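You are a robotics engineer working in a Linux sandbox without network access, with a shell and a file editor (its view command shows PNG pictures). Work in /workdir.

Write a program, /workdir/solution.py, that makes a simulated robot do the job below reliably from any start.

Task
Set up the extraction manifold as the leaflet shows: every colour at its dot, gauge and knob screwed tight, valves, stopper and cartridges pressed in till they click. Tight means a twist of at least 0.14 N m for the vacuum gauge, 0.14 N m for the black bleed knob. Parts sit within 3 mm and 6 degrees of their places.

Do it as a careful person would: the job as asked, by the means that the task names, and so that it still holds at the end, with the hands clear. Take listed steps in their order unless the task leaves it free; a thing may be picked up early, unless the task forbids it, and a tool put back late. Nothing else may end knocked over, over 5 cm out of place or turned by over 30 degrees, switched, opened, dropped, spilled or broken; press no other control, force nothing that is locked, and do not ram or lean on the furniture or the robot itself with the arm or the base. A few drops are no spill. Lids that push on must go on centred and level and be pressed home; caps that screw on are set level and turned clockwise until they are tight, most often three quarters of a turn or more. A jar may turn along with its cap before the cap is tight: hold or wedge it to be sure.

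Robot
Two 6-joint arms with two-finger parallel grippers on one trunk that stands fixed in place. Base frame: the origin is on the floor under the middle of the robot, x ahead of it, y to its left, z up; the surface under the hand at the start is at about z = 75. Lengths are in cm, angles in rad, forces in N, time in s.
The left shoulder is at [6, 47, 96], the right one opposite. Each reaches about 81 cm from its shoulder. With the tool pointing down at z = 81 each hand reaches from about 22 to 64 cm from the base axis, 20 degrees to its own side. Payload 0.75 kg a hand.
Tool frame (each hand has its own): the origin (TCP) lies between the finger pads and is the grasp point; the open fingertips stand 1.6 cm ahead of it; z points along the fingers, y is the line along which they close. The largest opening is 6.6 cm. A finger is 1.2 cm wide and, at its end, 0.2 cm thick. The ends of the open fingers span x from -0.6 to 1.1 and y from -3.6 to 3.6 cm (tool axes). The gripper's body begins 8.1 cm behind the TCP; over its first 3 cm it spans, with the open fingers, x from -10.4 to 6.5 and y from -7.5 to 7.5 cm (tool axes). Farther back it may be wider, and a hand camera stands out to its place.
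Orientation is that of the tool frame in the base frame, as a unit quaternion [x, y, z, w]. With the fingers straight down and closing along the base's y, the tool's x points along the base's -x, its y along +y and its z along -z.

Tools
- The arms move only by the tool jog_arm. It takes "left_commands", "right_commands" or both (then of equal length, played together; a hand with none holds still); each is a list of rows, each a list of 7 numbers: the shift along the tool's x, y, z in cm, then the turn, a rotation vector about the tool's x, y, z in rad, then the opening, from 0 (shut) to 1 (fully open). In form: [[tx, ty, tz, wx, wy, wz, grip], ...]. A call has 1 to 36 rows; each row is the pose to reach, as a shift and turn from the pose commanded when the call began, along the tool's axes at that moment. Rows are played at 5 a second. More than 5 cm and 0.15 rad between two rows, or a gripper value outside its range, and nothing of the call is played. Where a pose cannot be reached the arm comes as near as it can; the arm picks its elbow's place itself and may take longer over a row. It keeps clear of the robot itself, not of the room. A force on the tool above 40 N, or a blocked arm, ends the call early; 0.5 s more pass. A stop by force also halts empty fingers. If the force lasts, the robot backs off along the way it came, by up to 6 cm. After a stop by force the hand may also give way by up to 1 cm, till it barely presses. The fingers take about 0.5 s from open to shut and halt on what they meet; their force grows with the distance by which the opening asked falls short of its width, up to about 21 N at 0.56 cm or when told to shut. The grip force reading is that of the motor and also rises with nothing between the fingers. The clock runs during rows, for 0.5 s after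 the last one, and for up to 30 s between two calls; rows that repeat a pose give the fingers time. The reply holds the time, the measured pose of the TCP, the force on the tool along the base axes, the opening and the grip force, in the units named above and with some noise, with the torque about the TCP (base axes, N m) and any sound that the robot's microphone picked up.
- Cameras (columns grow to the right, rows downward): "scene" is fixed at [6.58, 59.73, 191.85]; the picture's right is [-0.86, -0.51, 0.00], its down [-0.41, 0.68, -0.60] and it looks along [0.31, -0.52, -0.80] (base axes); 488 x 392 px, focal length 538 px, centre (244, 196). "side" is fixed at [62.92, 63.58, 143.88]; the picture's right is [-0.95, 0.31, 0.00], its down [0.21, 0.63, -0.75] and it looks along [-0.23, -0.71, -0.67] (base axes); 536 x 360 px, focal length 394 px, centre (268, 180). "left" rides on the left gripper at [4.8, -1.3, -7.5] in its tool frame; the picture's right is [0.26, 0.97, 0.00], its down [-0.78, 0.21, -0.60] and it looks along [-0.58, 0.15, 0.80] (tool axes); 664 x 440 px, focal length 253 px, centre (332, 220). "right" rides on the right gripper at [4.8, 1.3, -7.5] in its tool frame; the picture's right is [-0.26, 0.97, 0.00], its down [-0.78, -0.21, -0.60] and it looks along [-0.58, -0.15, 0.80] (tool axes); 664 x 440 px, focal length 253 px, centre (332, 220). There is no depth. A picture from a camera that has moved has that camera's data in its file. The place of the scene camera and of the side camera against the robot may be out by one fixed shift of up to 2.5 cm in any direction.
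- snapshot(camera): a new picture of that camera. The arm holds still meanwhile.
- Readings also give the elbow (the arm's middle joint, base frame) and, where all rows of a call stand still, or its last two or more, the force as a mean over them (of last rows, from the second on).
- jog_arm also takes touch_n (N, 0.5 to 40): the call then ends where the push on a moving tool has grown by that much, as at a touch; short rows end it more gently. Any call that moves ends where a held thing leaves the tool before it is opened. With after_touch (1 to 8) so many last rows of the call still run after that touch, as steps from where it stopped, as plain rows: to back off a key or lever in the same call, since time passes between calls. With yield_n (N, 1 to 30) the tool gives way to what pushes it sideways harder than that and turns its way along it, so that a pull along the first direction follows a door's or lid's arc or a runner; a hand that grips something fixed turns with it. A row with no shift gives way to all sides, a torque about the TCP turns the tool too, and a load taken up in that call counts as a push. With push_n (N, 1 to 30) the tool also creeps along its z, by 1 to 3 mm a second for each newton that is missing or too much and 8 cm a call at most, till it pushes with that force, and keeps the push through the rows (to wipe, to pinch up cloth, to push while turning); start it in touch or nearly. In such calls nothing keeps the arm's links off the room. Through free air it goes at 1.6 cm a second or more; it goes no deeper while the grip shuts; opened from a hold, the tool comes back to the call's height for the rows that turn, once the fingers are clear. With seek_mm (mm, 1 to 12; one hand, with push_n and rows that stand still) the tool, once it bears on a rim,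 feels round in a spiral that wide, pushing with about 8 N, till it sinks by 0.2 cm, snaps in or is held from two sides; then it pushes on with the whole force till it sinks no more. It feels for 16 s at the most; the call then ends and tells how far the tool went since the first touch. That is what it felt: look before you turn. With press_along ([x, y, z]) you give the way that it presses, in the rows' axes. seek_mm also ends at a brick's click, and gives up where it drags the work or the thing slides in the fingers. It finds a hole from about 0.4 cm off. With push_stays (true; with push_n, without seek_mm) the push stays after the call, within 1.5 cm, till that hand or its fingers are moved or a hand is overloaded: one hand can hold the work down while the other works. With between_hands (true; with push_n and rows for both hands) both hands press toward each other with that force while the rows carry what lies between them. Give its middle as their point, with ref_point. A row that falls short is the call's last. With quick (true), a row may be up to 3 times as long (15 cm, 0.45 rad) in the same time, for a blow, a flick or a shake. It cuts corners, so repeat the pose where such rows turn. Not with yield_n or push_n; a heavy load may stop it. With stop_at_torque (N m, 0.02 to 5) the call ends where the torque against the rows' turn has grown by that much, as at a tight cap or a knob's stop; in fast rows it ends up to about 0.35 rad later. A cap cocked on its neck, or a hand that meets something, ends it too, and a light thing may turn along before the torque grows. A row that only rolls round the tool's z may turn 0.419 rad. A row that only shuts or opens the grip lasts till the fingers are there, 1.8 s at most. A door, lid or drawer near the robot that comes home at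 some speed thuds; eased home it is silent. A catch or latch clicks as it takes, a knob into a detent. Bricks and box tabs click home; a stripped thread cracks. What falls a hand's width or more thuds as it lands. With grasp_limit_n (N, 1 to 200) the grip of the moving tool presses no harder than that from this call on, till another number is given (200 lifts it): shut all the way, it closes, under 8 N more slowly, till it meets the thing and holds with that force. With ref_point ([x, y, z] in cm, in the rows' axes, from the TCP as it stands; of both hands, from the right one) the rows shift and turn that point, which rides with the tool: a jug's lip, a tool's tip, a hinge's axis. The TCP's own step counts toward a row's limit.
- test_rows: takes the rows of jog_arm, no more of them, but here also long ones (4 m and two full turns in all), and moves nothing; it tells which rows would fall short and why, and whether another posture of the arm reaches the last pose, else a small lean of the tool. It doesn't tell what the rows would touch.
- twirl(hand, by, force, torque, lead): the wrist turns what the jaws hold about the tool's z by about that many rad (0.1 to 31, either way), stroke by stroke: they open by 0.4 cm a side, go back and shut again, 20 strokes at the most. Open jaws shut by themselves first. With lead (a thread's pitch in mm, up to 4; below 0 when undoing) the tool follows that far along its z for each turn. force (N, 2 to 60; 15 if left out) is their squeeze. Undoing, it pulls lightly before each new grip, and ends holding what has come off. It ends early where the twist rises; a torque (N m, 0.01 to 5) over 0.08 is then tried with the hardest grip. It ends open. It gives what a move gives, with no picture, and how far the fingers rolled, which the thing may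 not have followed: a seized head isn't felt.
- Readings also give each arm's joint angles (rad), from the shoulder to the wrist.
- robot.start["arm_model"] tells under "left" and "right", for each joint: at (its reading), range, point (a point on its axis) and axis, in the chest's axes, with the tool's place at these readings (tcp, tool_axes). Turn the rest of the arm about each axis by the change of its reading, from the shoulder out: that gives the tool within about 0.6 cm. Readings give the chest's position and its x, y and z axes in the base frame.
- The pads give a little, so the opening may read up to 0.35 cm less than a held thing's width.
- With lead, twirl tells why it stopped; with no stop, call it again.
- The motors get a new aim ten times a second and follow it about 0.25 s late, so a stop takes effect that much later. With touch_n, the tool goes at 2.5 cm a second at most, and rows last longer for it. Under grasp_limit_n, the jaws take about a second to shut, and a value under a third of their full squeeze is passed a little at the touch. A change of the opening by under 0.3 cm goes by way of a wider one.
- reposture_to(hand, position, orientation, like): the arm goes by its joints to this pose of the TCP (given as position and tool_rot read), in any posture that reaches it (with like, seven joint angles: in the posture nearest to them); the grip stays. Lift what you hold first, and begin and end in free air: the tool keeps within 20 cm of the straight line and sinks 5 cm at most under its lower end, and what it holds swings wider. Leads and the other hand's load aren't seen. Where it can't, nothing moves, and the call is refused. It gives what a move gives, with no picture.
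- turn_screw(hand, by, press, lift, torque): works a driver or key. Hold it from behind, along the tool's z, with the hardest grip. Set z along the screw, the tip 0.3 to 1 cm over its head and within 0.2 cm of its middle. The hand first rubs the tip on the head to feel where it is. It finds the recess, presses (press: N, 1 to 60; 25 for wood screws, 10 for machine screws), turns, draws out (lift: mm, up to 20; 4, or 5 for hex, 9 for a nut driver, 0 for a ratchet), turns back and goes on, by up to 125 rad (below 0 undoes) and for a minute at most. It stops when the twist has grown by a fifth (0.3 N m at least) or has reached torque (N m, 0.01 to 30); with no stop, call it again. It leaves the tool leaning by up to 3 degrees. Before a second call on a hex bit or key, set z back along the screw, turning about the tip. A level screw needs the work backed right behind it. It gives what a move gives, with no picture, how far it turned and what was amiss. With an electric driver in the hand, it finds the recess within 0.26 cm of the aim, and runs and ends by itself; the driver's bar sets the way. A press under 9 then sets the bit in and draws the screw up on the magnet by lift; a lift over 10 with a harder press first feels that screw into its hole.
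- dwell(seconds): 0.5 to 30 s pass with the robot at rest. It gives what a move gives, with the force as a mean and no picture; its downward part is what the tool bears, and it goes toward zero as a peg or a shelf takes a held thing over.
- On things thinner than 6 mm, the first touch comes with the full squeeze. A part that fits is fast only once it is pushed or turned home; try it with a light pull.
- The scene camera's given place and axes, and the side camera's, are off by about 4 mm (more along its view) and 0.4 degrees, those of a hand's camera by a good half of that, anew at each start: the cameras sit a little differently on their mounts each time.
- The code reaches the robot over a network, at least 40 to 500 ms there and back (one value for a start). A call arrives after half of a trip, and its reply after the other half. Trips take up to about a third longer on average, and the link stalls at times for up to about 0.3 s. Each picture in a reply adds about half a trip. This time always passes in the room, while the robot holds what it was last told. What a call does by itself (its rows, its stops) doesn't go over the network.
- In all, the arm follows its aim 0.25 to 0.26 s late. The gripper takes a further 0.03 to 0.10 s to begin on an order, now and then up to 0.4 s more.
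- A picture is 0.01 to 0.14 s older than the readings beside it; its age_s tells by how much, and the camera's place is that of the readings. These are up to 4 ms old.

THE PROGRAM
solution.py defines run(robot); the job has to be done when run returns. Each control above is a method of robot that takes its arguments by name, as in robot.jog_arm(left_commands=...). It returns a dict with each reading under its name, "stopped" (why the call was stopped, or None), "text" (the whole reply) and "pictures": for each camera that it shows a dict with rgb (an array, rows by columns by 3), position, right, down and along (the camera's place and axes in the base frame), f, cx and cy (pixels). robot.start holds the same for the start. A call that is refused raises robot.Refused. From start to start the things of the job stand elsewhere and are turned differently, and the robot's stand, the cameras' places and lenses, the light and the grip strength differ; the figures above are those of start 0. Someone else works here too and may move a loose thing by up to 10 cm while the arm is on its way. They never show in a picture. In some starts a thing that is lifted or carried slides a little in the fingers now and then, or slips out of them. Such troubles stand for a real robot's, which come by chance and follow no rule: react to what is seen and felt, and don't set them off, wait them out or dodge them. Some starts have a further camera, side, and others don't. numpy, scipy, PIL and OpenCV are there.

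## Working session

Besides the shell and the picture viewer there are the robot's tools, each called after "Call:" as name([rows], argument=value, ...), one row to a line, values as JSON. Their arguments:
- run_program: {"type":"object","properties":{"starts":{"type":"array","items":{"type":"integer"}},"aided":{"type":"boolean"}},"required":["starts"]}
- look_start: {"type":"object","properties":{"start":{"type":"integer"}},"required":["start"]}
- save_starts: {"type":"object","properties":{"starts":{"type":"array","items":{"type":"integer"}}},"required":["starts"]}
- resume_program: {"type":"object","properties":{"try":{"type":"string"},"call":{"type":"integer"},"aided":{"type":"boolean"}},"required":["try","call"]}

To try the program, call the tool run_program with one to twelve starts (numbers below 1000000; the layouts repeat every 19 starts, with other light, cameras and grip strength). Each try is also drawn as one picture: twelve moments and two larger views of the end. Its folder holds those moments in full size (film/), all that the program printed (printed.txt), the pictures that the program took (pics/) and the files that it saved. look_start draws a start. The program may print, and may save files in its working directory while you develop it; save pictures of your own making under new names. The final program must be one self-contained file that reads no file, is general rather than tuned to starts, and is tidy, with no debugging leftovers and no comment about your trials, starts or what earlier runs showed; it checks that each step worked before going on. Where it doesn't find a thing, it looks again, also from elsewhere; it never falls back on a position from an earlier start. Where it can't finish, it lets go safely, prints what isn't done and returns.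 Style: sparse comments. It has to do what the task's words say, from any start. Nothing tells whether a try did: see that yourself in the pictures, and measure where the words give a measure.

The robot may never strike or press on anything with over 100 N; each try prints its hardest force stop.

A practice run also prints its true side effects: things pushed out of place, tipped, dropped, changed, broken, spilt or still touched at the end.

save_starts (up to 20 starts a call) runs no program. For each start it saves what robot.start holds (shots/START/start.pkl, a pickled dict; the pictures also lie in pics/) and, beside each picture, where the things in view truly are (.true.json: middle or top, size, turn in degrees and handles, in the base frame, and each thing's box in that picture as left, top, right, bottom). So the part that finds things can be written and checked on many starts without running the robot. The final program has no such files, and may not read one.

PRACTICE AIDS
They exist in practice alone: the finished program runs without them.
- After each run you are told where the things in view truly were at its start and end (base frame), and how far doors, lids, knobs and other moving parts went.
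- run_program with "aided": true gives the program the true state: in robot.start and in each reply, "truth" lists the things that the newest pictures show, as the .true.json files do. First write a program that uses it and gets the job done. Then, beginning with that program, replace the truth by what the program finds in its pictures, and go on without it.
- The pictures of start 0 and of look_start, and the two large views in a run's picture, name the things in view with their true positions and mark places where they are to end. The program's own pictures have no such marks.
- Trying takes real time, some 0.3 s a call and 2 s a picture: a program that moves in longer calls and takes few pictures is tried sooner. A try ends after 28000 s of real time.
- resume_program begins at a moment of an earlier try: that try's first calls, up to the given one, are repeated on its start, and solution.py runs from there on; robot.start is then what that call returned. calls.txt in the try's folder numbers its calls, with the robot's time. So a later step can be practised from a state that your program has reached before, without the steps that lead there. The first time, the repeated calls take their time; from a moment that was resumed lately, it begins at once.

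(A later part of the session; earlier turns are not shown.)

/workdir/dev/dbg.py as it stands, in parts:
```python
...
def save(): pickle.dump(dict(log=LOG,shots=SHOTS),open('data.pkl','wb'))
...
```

Call:
run_program(starts=[185,186,187,188,189,190,191,192,193,194,195,196], aided=false)

```text
start 185: the program ran to its end; ended at 1100 s after 738 calls; force stops 0; side effects: none; picture: runs/049_start185/film.png
truly, at the start (base frame, cm): glass vacuum chamber middle [44.2, -5.1, 80.5], turned 97.0 degrees; white tube rack middle [61.8, -16.8, 79.3], turned 104.0 degrees; manifold lid middle [63.3, 9.7, 76.7], turned -89.0 degrees; red banded collection tube middle [60.8, 28.5, 79.8], turned -90.0 degrees; yellow banded collection tube middle [49.4, 28.5, 79.8], turned -90.0 degrees; green banded collection tube middle [64.6, 28.5, 79.8], turned -90.0 degrees; blue banded collection tube middle [53.2, 28.5, 79.8], turned -90.0 degrees; purple banded collection tube middle [57.0, 28.5, 79.8], turned -90.0 degrees; red flow valve middle [51.8, -33.0, 77.4], turned -90.0 degrees; red banded sorbent cartridge middle [65.1, -40.5, 78.8], turned -90.0 degrees; yellow flow valve middle [63.2, -33.0, 77.4], turned -90.0 degrees; yellow banded sorbent cartridge middle [57.5, -40.5, 78.8], turned -90.0 degrees; green flow valve middle [48.0, -33.0, 77.4], turned -90.0 degrees; green banded sorbent cartridge middle [53.7, -40.5, 78.8], turned -90.0 degrees; blue flow valve middle [67.0, -33.0, 77.4], turned -90.0 degrees; blue banded sorbent cartridge middle [61.3, -40.5, 78.8], turned -90.0 degrees
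truly, at the end (base frame, cm): glass vacuum chamber middle [25.9, -1.8, 80.5], turned 94.0 degrees; white tube rack middle [25.8, -2.4, 80.3], turned 94.0 degrees; manifold lid middle [25.9, -2.2, 87.0], turned 94.0 degrees; red banded collection tube middle [26.5, -10.3, 80.8], turned -153.0 degrees; yellow banded collection tube middle [26.2, -7.2, 80.8], turned -138.0 degrees; green banded collection tube middle [26.0, -4.0, 80.8], turned -141.0 degrees; blue banded collection tube middle [25.8, -0.7, 80.8], turned -137.0 degrees; purple banded collection tube middle [25.4, 2.4, 80.8], turned -136.0 degrees; red flow valve middle [26.5, -10.2, 89.6], turned -43.0 degrees; red banded sorbent cartridge middle [26.5, -10.2, 93.8], turned -36.0 degrees; yellow flow valve middle [26.3, -7.0, 89.6], turned -39.0 degrees; yellow banded sorbent cartridge middle [26.2, -7.0, 93.8], turned -17.0 degrees; green banded sorbent cartridge middle [26.0, -3.8, 93.8], turned -21.0 degrees; blue flow valve middle [25.8, -0.6, 89.7], turned -34.0 degrees; blue banded sorbent cartridge middle [25.8, -0.6, 93.8], turned -13.0 degrees; purple flow valve middle [25.5, 2.6, 89.6], turned -36.0 degrees
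The manifold is set up.

start 186: the program ran to its end; ended at 1112 s after 797 calls; force stops 0; side effects: none; picture: runs/049_start186/film.png
truly, at the start (base frame, cm): glass vacuum chamber middle [40.8, -8.2, 80.5], turned -86.0 degrees; white tube rack middle [56.8, -23.9, 79.3], turned -90.0 degrees; manifold lid middle [64.8, 5.6, 76.7], turned -90.0 degrees; red banded collection tube middle [60.8, 23.5, 79.8], turned -90.0 degrees; yellow banded collection tube middle [49.4, 23.5, 79.8], turned -90.0 degrees; green banded collection tube middle [64.6, 23.5, 79.8], turned -90.0 degrees; blue banded collection tube middle [53.2, 23.5, 79.8], turned -90.0 degrees; purple banded collection tube middle [57.0, 23.5, 79.8], turned -90.0 degrees; red flow valve middle [51.8, -38.0, 77.4], turned -90.0 degrees; red banded sorbent cartridge middle [65.1, -45.5, 78.8], turned -90.0 degrees; yellow flow valve middle [63.2, -38.0, 77.4], turned -90.0 degrees; yellow banded sorbent cartridge middle [57.5, -45.5, 78.8], turned -90.0 degrees; green flow valve middle [48.0, -38.0, 77.4], turned -90.0 degrees; green banded sorbent cartridge middle [53.7, -45.5, 78.8], turned -90.0 degrees; blue flow valve middle [67.0, -38.0, 77.4], turned -90.0 degrees; blue banded sorbent cartridge middle [61.3, -45.5, 78.8], turned -90.0 degrees
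truly, at the end (base frame, cm): glass vacuum chamber middle [25.8, -2.9, 80.5], turned -86.0 degrees; white tube rack middle [25.8, -2.5, 80.3], turned -86.0 degrees; manifold lid middle [25.7, -2.6, 87.0], turned -86.0 degrees; red banded collection tube middle [25.1, 5.6, 80.8], turned -150.0 degrees; yellow banded collection tube middle [25.3, 2.3, 80.8], turned -128.0 degrees; green banded collection tube middle [25.6, -1.0, 80.8], turned -138.0 degrees; blue banded collection tube middle [25.9, -4.0, 80.8], turned -132.0 degrees; purple banded collection tube middle [26.1, -7.4, 80.8], turned -136.0 degrees; red flow valve middle [25.0, 5.4, 89.7], turned -31.0 degrees; red banded sorbent cartridge middle [25.0, 5.3, 93.9], turned -23.0 degrees; yellow flow valve middle [25.3, 2.2, 89.6], turned -30.0 degrees; yellow banded sorbent cartridge middle [25.3, 2.2, 93.8], turned -13.0 degrees; green flow valve middle [25.6, -1.0, 89.6], turned -36.0 degrees; green banded sorbent cartridge middle [25.6, -1.0, 93.8], turned -8.0 degrees; blue flow valve middle [25.8, -4.1, 89.6], turned -34.0 degrees; blue banded sorbent cartridge middle [25.8, -4.2, 93.8], turned -16.0 degrees
setting the lid on: the lid has moved
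setting the lid on: the lid does not go in
The manifold is set up.

start 187: the program ran to its end; ended at 1037 s after 762 calls; force stops 0; side effects: none; picture: runs/049_start187/film.png
truly, at the start (base frame, cm): glass vacuum chamber middle [47.0, -6.7, 80.5], turned -92.0 degrees; white tube rack middle [65.8, -18.1, 79.3], turned -76.0 degrees; manifold lid middle [64.0, 8.0, 76.7], turned -96.0 degrees; red banded collection tube middle [60.8, 28.5, 79.8], turned -90.0 degrees; yellow banded collection tube middle [49.4, 28.5, 79.8], turned -90.0 degrees; green banded collection tube middle [64.6, 28.5, 79.8], turned -90.0 degrees; blue banded collection tube middle [53.2, 28.5, 79.8], turned -90.0 degrees; purple banded collection tube middle [57.0, 28.5, 79.8], turned -90.0 degrees; red flow valve middle [51.8, -33.0, 77.4], turned -90.0 degrees; red banded sorbent cartridge middle [65.1, -40.5, 78.8], turned -90.0 degrees; yellow flow valve middle [63.2, -33.0, 77.4], turned -90.0 degrees; yellow banded sorbent cartridge middle [57.5, -40.5, 78.8], turned -90.0 degrees; green flow valve middle [48.0, -33.0, 77.4], turned -90.0 degrees; green banded sorbent cartridge middle [53.7, -40.5, 78.8], turned -90.0 degrees; blue flow valve middle [67.0, -33.0, 77.4], turned -90.0 degrees; blue banded sorbent cartridge middle [61.3, -40.5, 78.8], turned -90.0 degrees
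truly, at the end (base frame, cm): glass vacuum chamber middle [26.7, -2.1, 80.5], turned -95.0 degrees; white tube rack middle [26.7, -1.7, 80.3], turned -94.0 degrees; manifold lid middle [26.7, -1.7, 87.0], turned -95.0 degrees; red banded collection tube middle [27.3, 6.3, 80.8], turned -163.0 degrees; yellow banded collection tube middle [27.0, 3.2, 80.8], turned -142.0 degrees; green banded collection tube middle [26.8, -0.1, 80.8], turned -138.0 degrees; blue banded collection tube middle [26.6, -3.4, 80.8], turned -142.0 degrees; purple banded collection tube middle [26.4, -6.5, 80.8], turned -139.0 degrees; red flow valve middle [27.3, 6.3, 89.6], turned -33.0 degrees; red banded sorbent cartridge middle [27.3, 6.3, 93.8], turned -28.0 degrees; yellow flow valve middle [27.1, 3.1, 89.7], turned -36.0 degrees; yellow banded sorbent cartridge middle [27.1, 3.1, 93.9], turned -31.0 degrees; green flow valve middle [26.8, -0.1, 89.6], turned -39.0 degrees; green banded sorbent cartridge middle [26.8, -0.1, 93.8], turned -32.0 degrees; blue flow valve middle [26.6, -3.3, 89.6], turned -37.0 degrees; blue banded sorbent cartridge middle [26.6, -3.2, 93.8], turned -42.0 degrees
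setting the rack in: the rack slipped out of the fingers
The manifold is set up.

start 188: the program ran to its end; ended at 1080 s after 761 calls; force stops 0; side effects: none; picture: runs/049_start188/film.png
truly, at the start (base frame, cm): glass vacuum chamber middle [42.0, -13.0, 80.5], turned -99.0 degrees; white tube rack middle [58.4, -26.7, 79.3], turned 74.0 degrees; manifold lid middle [62.8, 2.6, 76.7], turned -94.0 degrees; red banded collection tube middle [60.8, 18.5, 79.8], turned -90.0 degrees; yellow banded collection tube middle [49.4, 18.5, 79.8], turned -90.0 degrees; green banded collection tube middle [64.6, 18.5, 79.8], turned -90.0 degrees; blue banded collection tube middle [53.2, 18.5, 79.8], turned -90.0 degrees; purple banded collection tube middle [57.0, 18.5, 79.8], turned -90.0 degrees; red flow valve middle [51.8, -43.0, 77.4], turned -90.0 degrees; red banded sorbent cartridge middle [65.1, -50.5, 78.8], turned -90.0 degrees; yellow flow valve middle [63.2, -43.0, 77.4], turned -90.0 degrees; yellow banded sorbent cartridge middle [57.5, -50.5, 78.8], turned -90.0 degrees; green flow valve middle [48.0, -43.0, 77.4], turned -90.0 degrees; green banded sorbent cartridge middle [53.7, -50.5, 78.8], turned -90.0 degrees; blue flow valve middle [67.0, -43.0, 77.4], turned -90.0 degrees; blue banded sorbent cartridge middle [61.3, -50.5, 78.8], turned -90.0 degrees
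truly, at the end (base frame, cm): glass vacuum chamber middle [25.3, -2.1, 80.5], turned -95.0 degrees; white tube rack middle [25.5, -1.9, 80.3], turned -95.0 degrees; manifold lid middle [25.4, -1.7, 87.0], turned -95.0 degrees; red banded collection tube middle [26.3, 6.0, 80.8], turned -152.0 degrees; yellow banded collection tube middle [25.8, 2.9, 80.8], turned -129.0 degrees; green banded collection tube middle [25.8, -0.4, 80.8], turned -143.0 degrees; blue banded collection tube middle [25.4, -3.5, 80.8], turned -134.0 degrees; purple banded collection tube middle [25.0, -6.8, 80.8], turned -131.0 degrees; red flow valve middle [26.1, 6.3, 89.6], turned -26.0 degrees; red banded sorbent cartridge middle [26.2, 6.3, 93.8], turned -15.0 degrees; yellow banded sorbent cartridge middle [25.8, 3.1, 93.8], turned 10.0 degrees; green flow valve middle [25.6, -0.1, 89.6], turned -28.0 degrees; green banded sorbent cartridge middle [25.6, -0.1, 93.8], turned 5.0 degrees; blue banded sorbent cartridge middle [25.4, -3.3, 93.8], turned -20.0 degrees; purple flow valve middle [25.0, -6.5, 89.6], turned -31.0 degrees; purple banded sorbent cartridge middle [25.0, -6.5, 93.9], turned -14.0 degrees
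setting the rack in: the rack has moved
The manifold is set up.

start 189: the program ran to its end; ended at 1056 s after 751 calls; force stops 0; side effects: none; picture: runs/049_start189/film.png
truly, at the start (base frame, cm): glass vacuum chamber middle [41.0, -8.3, 80.5], turned 83.0 degrees; white tube rack middle [61.4, -14.0, 79.3], turned 89.0 degrees; manifold lid middle [64.0, 13.5, 76.7], turned -89.0 degrees; red banded collection tube middle [60.8, 28.5, 79.8], turned -90.0 degrees; yellow banded collection tube middle [49.4, 28.5, 79.8], turned -90.0 degrees; green banded collection tube middle [64.6, 28.5, 79.8], turned -90.0 degrees; blue banded collection tube middle [53.2, 28.5, 79.8], turned -90.0 degrees; purple banded collection tube middle [57.0, 28.5, 79.8], turned -90.0 degrees; red flow valve middle [51.8, -33.0, 77.4], turned -90.0 degrees; red banded sorbent cartridge middle [65.1, -40.5, 78.8], turned -90.0 degrees; yellow flow valve middle [63.2, -33.0, 77.4], turned -90.0 degrees; yellow banded sorbent cartridge middle [57.5, -40.5, 78.8], turned -90.0 degrees; green flow valve middle [48.0, -33.0, 77.4], turned -90.0 degrees; green banded sorbent cartridge middle [53.7, -40.5, 78.8], turned -90.0 degrees; blue flow valve middle [67.0, -33.0, 77.4], turned -90.0 degrees; blue banded sorbent cartridge middle [61.3, -40.5, 78.8], turned -90.0 degrees
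truly, at the end (base frame, cm): glass vacuum chamber middle [26.9, -2.0, 80.5], turned 83.0 degrees; white tube rack middle [27.0, -2.5, 80.3], turned 82.0 degrees; manifold lid middle [26.9, -2.5, 87.0], turned 83.0 degrees; red banded collection tube middle [25.9, -10.4, 80.8], turned -160.0 degrees; green banded collection tube middle [26.6, -4.1, 80.8], turned -142.0 degrees; blue banded collection tube middle [27.2, -0.9, 80.8], turned -148.0 degrees; purple banded collection tube middle [27.6, 2.3, 80.8], turned -147.0 degrees; red flow valve middle [25.9, -10.4, 89.6], turned -40.0 degrees; red banded sorbent cartridge middle [25.9, -10.4, 93.8], turned -36.0 degrees; yellow flow valve middle [26.3, -7.2, 89.6], turned -41.0 degrees; yellow banded sorbent cartridge middle [26.3, -7.2, 93.9], turned -30.0 degrees; green flow valve middle [26.7, -4.0, 89.6], turned -42.0 degrees; green banded sorbent cartridge middle [26.7, -4.0, 93.8], turned -29.0 degrees; blue flow valve middle [27.1, -0.9, 89.6], turned -36.0 degrees; blue banded sorbent cartridge middle [27.1, -0.9, 93.8], turned -32.0 degrees; purple flow valve middle [27.5, 2.3, 89.6], turned -36.0 degrees
The manifold is set up.

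start 190: the program ran to its end; ended at 1370 s after 777 calls; force stops 0; side effects: none; picture: runs/049_start190/film.png
truly, at the start (base frame, cm): glass vacuum chamber middle [37.6, -6.0, 80.5], turned 60.0 degrees; white tube rack middle [64.5, -13.2, 79.3], turned 87.0 degrees; manifold lid middle [65.0, 11.6, 76.7], turned -91.0 degrees; red banded collection tube middle [60.8, 28.5, 79.8], turned -90.0 degrees; yellow banded collection tube middle [49.4, 28.5, 79.8], turned -90.0 degrees; green banded collection tube middle [64.6, 28.5, 79.8], turned -90.0 degrees; blue banded collection tube middle [53.2, 28.5, 79.8], turned -90.0 degrees; purple banded collection tube middle [57.0, 28.5, 79.8], turned -90.0 degrees; red flow valve middle [51.8, -33.0, 77.4], turned -90.0 degrees; red banded sorbent cartridge middle [65.1, -40.5, 78.8], turned -90.0 degrees; yellow flow valve middle [63.2, -33.0, 77.4], turned -90.0 degrees; yellow banded sorbent cartridge middle [57.5, -40.5, 78.8], turned -90.0 degrees; green flow valve middle [48.0, -33.0, 77.4], turned -90.0 degrees; green banded sorbent cartridge middle [53.7, -40.5, 78.8], turned -90.0 degrees; blue flow valve middle [67.0, -33.0, 77.4], turned -90.0 degrees; blue banded sorbent cartridge middle [61.3, -40.5, 78.8], turned -90.0 degrees
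truly, at the end (base frame, cm): glass vacuum chamber middle [26.5, -1.2, 80.5], turned 87.0 degrees; white tube rack middle [26.5, -1.5, 80.3], turned 87.0 degrees; manifold lid middle [26.5, -1.6, 87.0], turned 87.0 degrees; red banded collection tube middle [26.0, -9.4, 80.8], turned -159.0 degrees; yellow banded collection tube middle [26.1, -6.2, 80.8], turned -137.0 degrees; green banded collection tube middle [26.3, -3.2, 80.8], turned -140.0 degrees; blue banded collection tube middle [26.6, 0.1, 80.8], turned -140.0 degrees; purple banded collection tube middle [26.8, 3.2, 80.8], turned -141.0 degrees; red flow valve middle [26.0, -9.6, 89.6], turned -43.0 degrees; red banded sorbent cartridge middle [26.0, -9.6, 93.9], turned -35.0 degrees; yellow flow valve middle [26.2, -6.4, 89.6], turned -39.0 degrees; yellow banded sorbent cartridge middle [26.2, -6.4, 93.8], turned -29.0 degrees; green flow valve middle [26.4, -3.2, 89.7], turned -44.0 degrees; green banded sorbent cartridge middle [26.3, -3.2, 93.9], turned -28.0 degrees; blue flow valve middle [26.6, 0.0, 89.6], turned -37.0 degrees; blue banded sorbent cartridge middle [26.6, 0.0, 93.8], turned -25.0 degrees
setting the rack in: the rack has moved
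The manifold is set up.

start 191: the program ran to its end; ended at 1083 s after 777 calls; force stops 0; side effects: none; picture: runs/049_start191/film.png
truly, at the start (base frame, cm): glass vacuum chamber middle [40.4, -10.5, 80.5], turned 118.0 degrees; white tube rack middle [63.6, -17.9, 79.3], turned -75.0 degrees; manifold lid middle [64.2, 8.8, 76.7], turned -92.0 degrees; red banded collection tube middle [60.8, 28.5, 79.8], turned -90.0 degrees; yellow banded collection tube middle [49.4, 28.5, 79.8], turned -90.0 degrees; green banded collection tube middle [64.6, 28.5, 79.8], turned -90.0 degrees; blue banded collection tube middle [53.2, 28.5, 79.8], turned -90.0 degrees; purple banded collection tube middle [57.0, 28.5, 79.8], turned -90.0 degrees; red flow valve middle [51.8, -33.0, 77.4], turned -90.0 degrees; red banded sorbent cartridge middle [65.1, -40.5, 78.8], turned -90.0 degrees; yellow flow valve middle [63.2, -33.0, 77.4], turned -90.0 degrees; yellow banded sorbent cartridge middle [57.5, -40.5, 78.8], turned -90.0 degrees; green flow valve middle [48.0, -33.0, 77.4], turned -90.0 degrees; green banded sorbent cartridge middle [53.7, -40.5, 78.8], turned -90.0 degrees; blue flow valve middle [67.0, -33.0, 77.4], turned -90.0 degrees; blue banded sorbent cartridge middle [61.3, -40.5, 78.8], turned -90.0 degrees
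truly, at the end (base frame, cm): glass vacuum chamber middle [27.1, -1.5, 80.5], turned 87.0 degrees; white tube rack middle [27.1, -2.0, 80.3], turned 87.0 degrees; manifold lid middle [27.0, -2.0, 87.0], turned 87.0 degrees; red banded collection tube middle [26.6, -10.2, 80.8], turned -159.0 degrees; yellow banded collection tube middle [26.7, -7.0, 80.8], turned -140.0 degrees; green banded collection tube middle [26.9, -3.7, 80.8], turned -140.0 degrees; blue banded collection tube middle [27.2, -0.4, 80.8], turned -141.0 degrees; purple banded collection tube middle [27.2, 2.7, 80.8], turned -140.0 degrees; red flow valve middle [26.7, -10.0, 89.6], turned -44.0 degrees; red banded sorbent cartridge middle [26.7, -10.0, 93.8], turned -36.0 degrees; yellow flow valve middle [26.8, -6.8, 89.6], turned -40.0 degrees; yellow banded sorbent cartridge middle [26.8, -6.8, 93.9], turned -24.0 degrees; green flow valve middle [27.0, -3.6, 89.6], turned -43.0 degrees; green banded sorbent cartridge middle [27.0, -3.6, 93.8], turned -29.0 degrees; blue flow valve middle [27.1, -0.4, 89.6], turned -37.0 degrees; blue banded sorbent cartridge middle [27.1, -0.4, 93.8], turned -26.0 degrees
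setting the rack in: the rack slipped out of the fingers
The manifold is set up.

start 192: the program ran to its end; ended at 1261 s after 808 calls; force stops 0; side effects: none; picture: runs/049_start192/film.png
truly, at the start (base frame, cm): glass vacuum chamber middle [41.7, -18.2, 80.5], turned -111.0 degrees; white tube rack middle [66.6, -23.7, 79.3], turned -91.0 degrees; manifold lid middle [63.0, 1.2, 76.7], turned -95.0 degrees; red banded collection tube middle [60.8, 18.5, 79.8], turned -90.0 degrees; yellow banded collection tube middle [49.4, 18.5, 79.8], turned -90.0 degrees; green banded collection tube middle [64.6, 18.5, 79.8], turned -90.0 degrees; blue banded collection tube middle [53.2, 18.5, 79.8], turned -90.0 degrees; purple banded collection tube middle [57.0, 18.5, 79.8], turned -90.0 degrees; red flow valve middle [51.8, -43.0, 77.4], turned -90.0 degrees; red banded sorbent cartridge middle [65.1, -50.5, 78.8], turned -90.0 degrees; yellow flow valve middle [63.2, -43.0, 77.4], turned -90.0 degrees; yellow banded sorbent cartridge middle [57.5, -50.5, 78.8], turned -90.0 degrees; green flow valve middle [48.0, -43.0, 77.4], turned -90.0 degrees; green banded sorbent cartridge middle [53.7, -50.5, 78.8], turned -90.0 degrees; blue flow valve middle [67.0, -43.0, 77.4], turned -90.0 degrees; blue banded sorbent cartridge middle [61.3, -50.5, 78.8], turned -90.0 degrees
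truly, at the end (base frame, cm): glass vacuum chamber middle [26.8, -2.3, 80.5], turned -91.0 degrees; white tube rack middle [27.0, -2.0, 80.3], turned -91.0 degrees; manifold lid middle [26.8, -1.9, 87.0], turned -91.0 degrees; red banded collection tube middle [27.2, 6.1, 80.8], turned -150.0 degrees; yellow banded collection tube middle [27.0, 2.9, 80.8], turned -127.0 degrees; green banded collection tube middle [27.0, -0.4, 80.8], turned -131.0 degrees; blue banded collection tube middle [26.9, -3.5, 80.8], turned -132.0 degrees; purple banded collection tube middle [26.8, -6.6, 80.8], turned -130.0 degrees; red flow valve middle [26.9, 6.1, 89.7], turned -28.0 degrees; red banded sorbent cartridge middle [27.0, 6.1, 93.9], turned -18.0 degrees; yellow flow valve middle [26.9, 2.9, 89.6], turned -29.0 degrees; yellow banded sorbent cartridge middle [26.9, 2.9, 93.8], turned -9.0 degrees; green flow valve middle [26.8, -0.3, 89.6], turned -31.0 degrees; green banded sorbent cartridge middle [26.8, -0.3, 93.8], turned -14.0 degrees; blue flow valve middle [26.7, -3.5, 89.6], turned -32.0 degrees; blue banded sorbent cartridge middle [26.7, -3.5, 93.8], turned -9.0 degrees
setting the rack in: the rack has moved
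The manifold is set up.

start 193: the program ran to its end; ended at 991 s after 736 calls; force stops 0; side effects: none; picture: runs/049_start193/film.png
truly, at the start (base frame, cm): glass vacuum chamber middle [33.2, -2.9, 80.5], turned -50.0 degrees; white tube rack middle [60.3, -18.1, 79.3], turned -95.0 degrees; manifold lid middle [64.4, 9.4, 76.7], turned -90.0 degrees; red banded collection tube middle [60.8, 28.5, 79.8], turned -90.0 degrees; yellow banded collection tube middle [49.4, 28.5, 79.8], turned -90.0 degrees; green banded collection tube middle [64.6, 28.5, 79.8], turned -90.0 degrees; blue banded collection tube middle [53.2, 28.5, 79.8], turned -90.0 degrees; purple banded collection tube middle [57.0, 28.5, 79.8], turned -90.0 degrees; red flow valve middle [51.8, -33.0, 77.4], turned -90.0 degrees; red banded sorbent cartridge middle [65.1, -40.5, 78.8], turned -90.0 degrees; yellow flow valve middle [63.2, -33.0, 77.4], turned -90.0 degrees; yellow banded sorbent cartridge middle [57.5, -40.5, 78.8], turned -90.0 degrees; green flow valve middle [48.0, -33.0, 77.4], turned -90.0 degrees; green banded sorbent cartridge middle [53.7, -40.5, 78.8], turned -90.0 degrees; blue flow valve middle [67.0, -33.0, 77.4], turned -90.0 degrees; blue banded sorbent cartridge middle [61.3, -40.5, 78.8], turned -90.0 degrees
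truly, at the end (base frame, cm): glass vacuum chamber middle [26.6, -2.2, 80.5], turned -94.0 degrees; white tube rack middle [26.7, -1.9, 80.3], turned -95.0 degrees; manifold lid middle [26.7, -1.9, 87.0], turned -94.0 degrees; red banded collection tube middle [27.3, 6.0, 80.8], turned -157.0 degrees; yellow banded collection tube middle [27.0, 3.0, 80.8], turned -143.0 degrees; green banded collection tube middle [26.8, -0.4, 80.8], turned -139.0 degrees; blue banded collection tube middle [26.6, -3.5, 80.8], turned -148.0 degrees; purple banded collection tube middle [26.4, -6.6, 80.8], turned -140.0 degrees; red flow valve middle [27.3, 6.1, 89.6], turned -38.0 degrees; red banded sorbent cartridge middle [27.3, 6.1, 93.8], turned -29.0 degrees; yellow flow valve middle [27.0, 2.9, 89.6], turned -36.0 degrees; yellow banded sorbent cartridge middle [27.0, 2.9, 93.8], turned -31.0 degrees; green flow valve middle [26.8, -0.3, 89.6], turned -43.0 degrees; green banded sorbent cartridge middle [26.8, -0.3, 93.8], turned -26.0 degrees; blue flow valve middle [26.5, -3.5, 89.6], turned -38.0 degrees; blue banded sorbent cartridge middle [26.5, -3.5, 93.8], turned -33.0 degrees
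The manifold is set up.

start 194: the program ran to its end; ended at 1062 s after 771 calls; force stops 0; side effects: none; picture: runs/049_start194/film.png
truly, at the start (base frame, cm): glass vacuum chamber middle [45.9, -11.0, 80.5], turned 107.0 degrees; white tube rack middle [66.4, -15.2, 79.3], turned -89.0 degrees; manifold lid middle [64.4, 9.1, 76.7], turned -94.0 degrees; red banded collection tube middle [60.8, 28.5, 79.8], turned -90.0 degrees; yellow banded collection tube middle [49.4, 28.5, 79.8], turned -90.0 degrees; green banded collection tube middle [64.6, 28.5, 79.8], turned -90.0 degrees; blue banded collection tube middle [53.2, 28.5, 79.8], turned -90.0 degrees; purple banded collection tube middle [57.0, 28.5, 79.8], turned -90.0 degrees; red flow valve middle [51.8, -33.0, 77.4], turned -90.0 degrees; red banded sorbent cartridge middle [65.1, -40.5, 78.8], turned -90.0 degrees; yellow flow valve middle [63.2, -33.0, 77.4], turned -90.0 degrees; yellow banded sorbent cartridge middle [57.5, -40.5, 78.8], turned -90.0 degrees; green flow valve middle [48.0, -33.0, 77.4], turned -90.0 degrees; green banded sorbent cartridge middle [53.7, -40.5, 78.8], turned -90.0 degrees; blue flow valve middle [67.0, -33.0, 77.4], turned -90.0 degrees; blue banded sorbent cartridge middle [61.3, -40.5, 78.8], turned -90.0 degrees
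truly, at the end (base frame, cm): glass vacuum chamber middle [25.5, -2.1, 80.5], turned 83.0 degrees; white tube rack middle [25.6, -2.4, 80.3], turned 83.0 degrees; manifold lid middle [25.5, -2.5, 87.0], turned 83.0 degrees; red banded collection tube middle [24.5, -10.4, 80.8], turned -167.0 degrees; yellow banded collection tube middle [25.1, -7.2, 80.8], turned -138.0 degrees; green banded collection tube middle [25.5, -4.0, 80.8], turned -142.0 degrees; blue banded collection tube middle [25.7, -0.9, 80.8], turned -148.0 degrees; purple banded collection tube middle [26.3, 2.5, 80.8], turned -148.0 degrees; red flow valve middle [24.5, -10.5, 89.6], turned -44.0 degrees; red banded sorbent cartridge middle [24.5, -10.5, 93.8], turned -34.0 degrees; yellow flow valve middle [24.9, -7.3, 89.6], turned -39.0 degrees; yellow banded sorbent cartridge middle [24.9, -7.3, 93.9], turned -28.0 degrees; green flow valve middle [25.3, -4.1, 89.6], turned -41.0 degrees; green banded sorbent cartridge middle [25.3, -4.1, 93.8], turned -32.0 degrees; blue flow valve middle [25.7, -0.9, 89.6], turned -36.0 degrees; blue banded sorbent cartridge middle [25.7, -0.9, 93.9], turned -27.0 degrees
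setting the lid on: the left fingers closed to 0.0 cm instead of 1.22
The manifold is set up.

start 195: the program ran to its end; ended at 1135 s after 766 calls; force stops 0; side effects: none; picture: runs/049_start195/film.png
truly, at the start (base frame, cm): glass vacuum chamber middle [42.0, -15.3, 80.5], turned 62.0 degrees; white tube rack middle [63.4, -28.7, 79.3], turned -83.0 degrees; manifold lid middle [63.5, -0.6, 76.7], turned -90.0 degrees; red banded collection tube middle [60.8, 18.5, 79.8], turned -90.0 degrees; yellow banded collection tube middle [49.4, 18.5, 79.8], turned -90.0 degrees; green banded collection tube middle [64.6, 18.5, 79.8], turned -90.0 degrees; blue banded collection tube middle [53.2, 18.5, 79.8], turned -90.0 degrees; purple banded collection tube middle [57.0, 18.5, 79.8], turned -90.0 degrees; red flow valve middle [51.8, -43.0, 77.4], turned -90.0 degrees; red banded sorbent cartridge middle [65.1, -50.5, 78.8], turned -90.0 degrees; yellow flow valve middle [63.2, -43.0, 77.4], turned -90.0 degrees; yellow banded sorbent cartridge middle [57.5, -50.5, 78.8], turned -90.0 degrees; green flow valve middle [48.0, -43.0, 77.4], turned -90.0 degrees; green banded sorbent cartridge middle [53.7, -50.5, 78.8], turned -90.0 degrees; blue flow valve middle [67.0, -43.0, 77.4], turned -90.0 degrees; blue banded sorbent cartridge middle [61.3, -50.5, 78.8], turned -90.0 degrees
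truly, at the end (base frame, cm): glass vacuum chamber middle [26.6, -1.4, 80.5], turned 89.0 degrees; white tube rack middle [26.6, -1.6, 80.3], turned 88.0 degrees; manifold lid middle [26.6, -1.7, 87.0], turned 89.0 degrees; red banded collection tube middle [26.2, -9.5, 80.8], turned -151.0 degrees; yellow banded collection tube middle [26.4, -6.4, 80.8], turned -126.0 degrees; green banded collection tube middle [26.6, -3.1, 80.8], turned -144.0 degrees; blue banded collection tube middle [26.7, 0.1, 80.8], turned -131.0 degrees; purple banded collection tube middle [26.8, 3.2, 80.8], turned -126.0 degrees; red flow valve middle [26.4, -9.7, 89.6], turned -34.0 degrees; red banded sorbent cartridge middle [26.4, -9.7, 93.8], turned -24.0 degrees; yellow flow valve middle [26.4, -6.5, 89.7], turned -32.0 degrees; yellow banded sorbent cartridge middle [26.4, -6.5, 93.9], turned -11.0 degrees; green flow valve middle [26.6, -3.3, 89.6], turned -32.0 degrees; green banded sorbent cartridge middle [26.6, -3.3, 93.9], turned -15.0 degrees; blue flow valve middle [26.7, -0.1, 89.6], turned -31.0 degrees; blue banded sorbent cartridge middle [26.7, -0.1, 93.8], turned 6.0 degrees
screwing the knob on: there is no way to drag the chamber
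The manifold is set up.

start 196: the program ran to its end; ended at 993 s after 738 calls; force stops 0; side effects: none; picture: runs/049_start196/film.png
truly, at the start (base frame, cm): glass vacuum chamber middle [35.1, -14.7, 80.5], turned 8.0 degrees; white tube rack middle [60.6, -15.5, 79.3], turned -103.0 degrees; manifold lid middle [47.3, 4.6, 76.7], turned 176.0 degrees; red banded collection tube middle [60.8, 28.5, 79.8], turned -90.0 degrees; yellow banded collection tube middle [49.4, 28.5, 79.8], turned -90.0 degrees; green banded collection tube middle [64.6, 28.5, 79.8], turned -90.0 degrees; blue banded collection tube middle [53.2, 28.5, 79.8], turned -90.0 degrees; purple banded collection tube middle [57.0, 28.5, 79.8], turned -90.0 degrees; red flow valve middle [51.8, -33.0, 77.4], turned -90.0 degrees; red banded sorbent cartridge middle [65.1, -40.5, 78.8], turned -90.0 degrees; yellow flow valve middle [63.2, -33.0, 77.4], turned -90.0 degrees; yellow banded sorbent cartridge middle [57.5, -40.5, 78.8], turned -90.0 degrees; green flow valve middle [48.0, -33.0, 77.4], turned -90.0 degrees; green banded sorbent cartridge middle [53.7, -40.5, 78.8], turned -90.0 degrees; blue flow valve middle [67.0, -33.0, 77.4], turned -90.0 degrees; blue banded sorbent cartridge middle [61.3, -40.5, 78.8], turned -90.0 degrees
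truly, at the end (base frame, cm): glass vacuum chamber middle [26.1, -2.3, 80.5], turned -89.0 degrees; white tube rack middle [26.1, -1.9, 80.3], turned -89.0 degrees; manifold lid middle [26.0, -2.0, 87.0], turned -89.0 degrees; red banded collection tube middle [25.9, 6.0, 80.8], turned -152.0 degrees; yellow banded collection tube middle [26.0, 2.8, 80.8], turned -133.0 degrees; green banded collection tube middle [26.1, -0.4, 80.8], turned -139.0 degrees; blue banded collection tube middle [26.3, -3.5, 80.8], turned -137.0 degrees; purple banded collection tube middle [26.4, -6.8, 80.8], turned -139.0 degrees; red flow valve middle [25.8, 6.0, 89.6], turned -37.0 degrees; red banded sorbent cartridge middle [25.8, 6.0, 93.8], turned -28.0 degrees; yellow flow valve middle [25.9, 2.8, 89.7], turned -36.0 degrees; yellow banded sorbent cartridge middle [25.9, 2.9, 93.9], turned -25.0 degrees; green flow valve middle [25.9, -0.3, 89.6], turned -42.0 degrees; green banded sorbent cartridge middle [25.9, -0.2, 93.8], turned -27.0 degrees; blue flow valve middle [26.0, -3.6, 89.6], turned -39.0 degrees; blue banded sorbent cartridge middle [26.1, -3.5, 93.8], turned -22.0 degrees
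The manifold is set up.
```

```bash
cd /workdir/runs; ls 049_start185 049_start185/film; python -c "
from PIL import Image
print(Image.open('049_start185/film.png').size)"; tail -5 049_start185/calls.txt; cat 049_start185/printed.txt
```

```text
049_start185:
calls.txt
film
film.png
pics
printed.txt
solution.py

049_start185/film:
00_0s.png
01_39s.png
02_89s.png
03_132s.png
04_188s.png
05_267s.png
06_369s.png
07_517s.png
08_707s.png
09_828s.png
10_969s.png
11_1100s.png
(1280, 1000)
734 1093.8 s snapshot
735 1094.2 s snapshot
736 1094.7 s snapshot
737 1096.3 s jog_arm
738 1099.8 s jog_arm
The manifold is set up.
```

View /workdir/runs/049_start187/film.png

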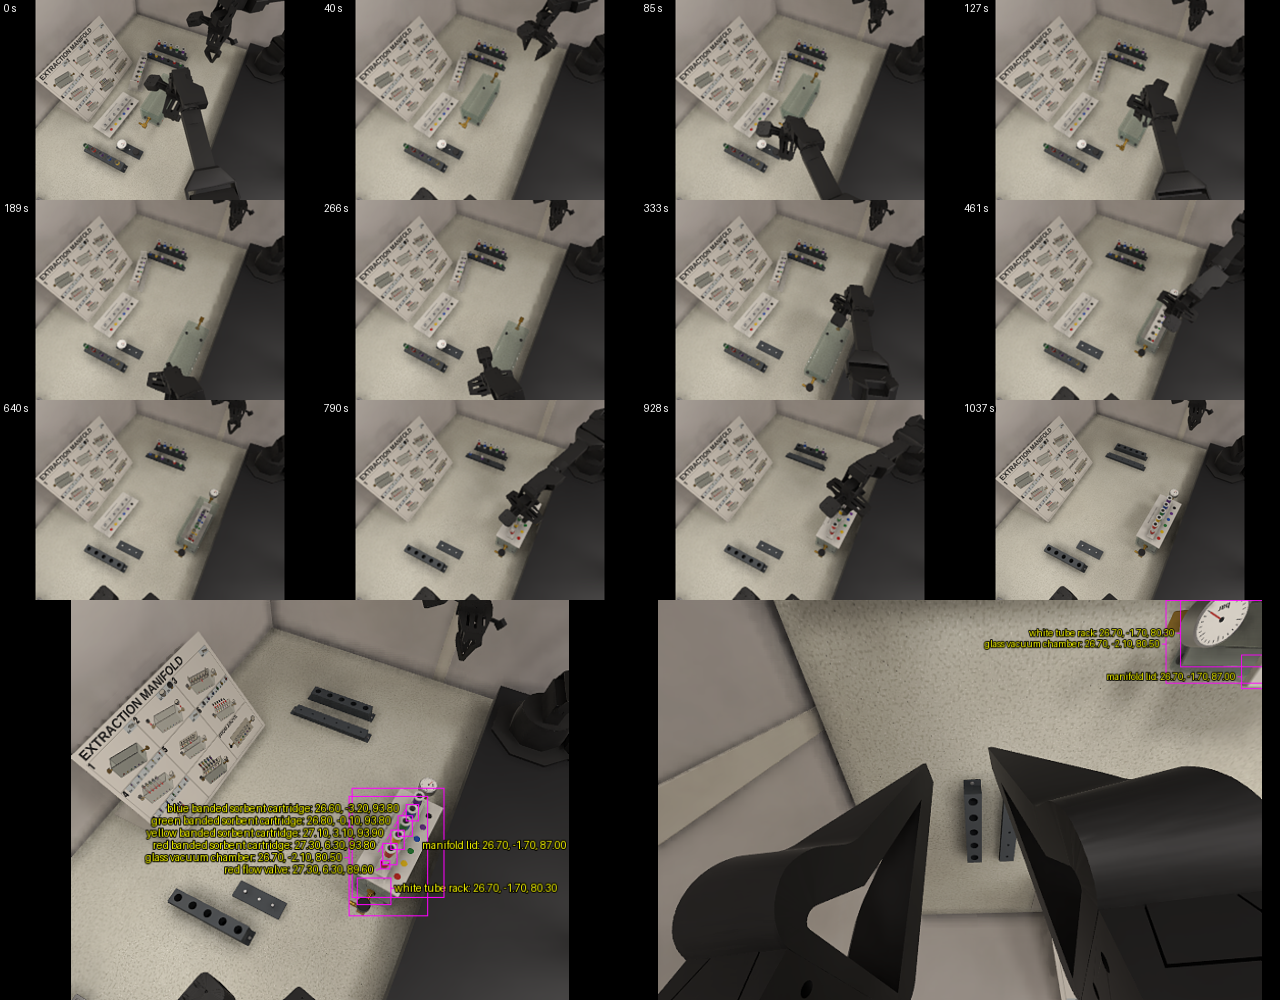

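```bash
cd /workdir/runs; python - <<'E'
from PIL import Image, ImageDraw
import glob
ims=[]
for s in range(185,197):
    f=sorted(glob.glob(f'049_start{s}/film/11_*.png'))[0]
    im=Image.open(f).convert('RGB'); print(s,im.size, len(glob.glob(f'049_start{s}/pics/*')))
    d=ImageDraw.Draw(im); d.text((4,4),str(s),fill='yellow'); ims.append(im)
w,h=ims[0].size
M=Image.new('RGB',(4*w,3*h))
for k,im in enumerate(ims): M.paste(im.resize((w,h)),(k%4*w,k//4*h))
M.save('/workdir/tmp/ends.png')
E
ls 049_start185/pics | tail -12
```

```text
185 (640, 400) 382
186 (640, 400) 418
187 (640, 400) 390
188 (640, 400) 394
189 (640, 400) 382
190 (640, 400) 400
191 (640, 400) 402
192 (640, 400) 404
193 (640, 400) 376
194 (640, 400) 398
195 (640, 400) 396
196 (640, 400) 382
787_right.json
787_right.png
788_right.json
788_right.png
789_right.json
789_right.png
790_right.json
790_right.png
791_right.json
791_right.png
792_right.json
792_right.png
```

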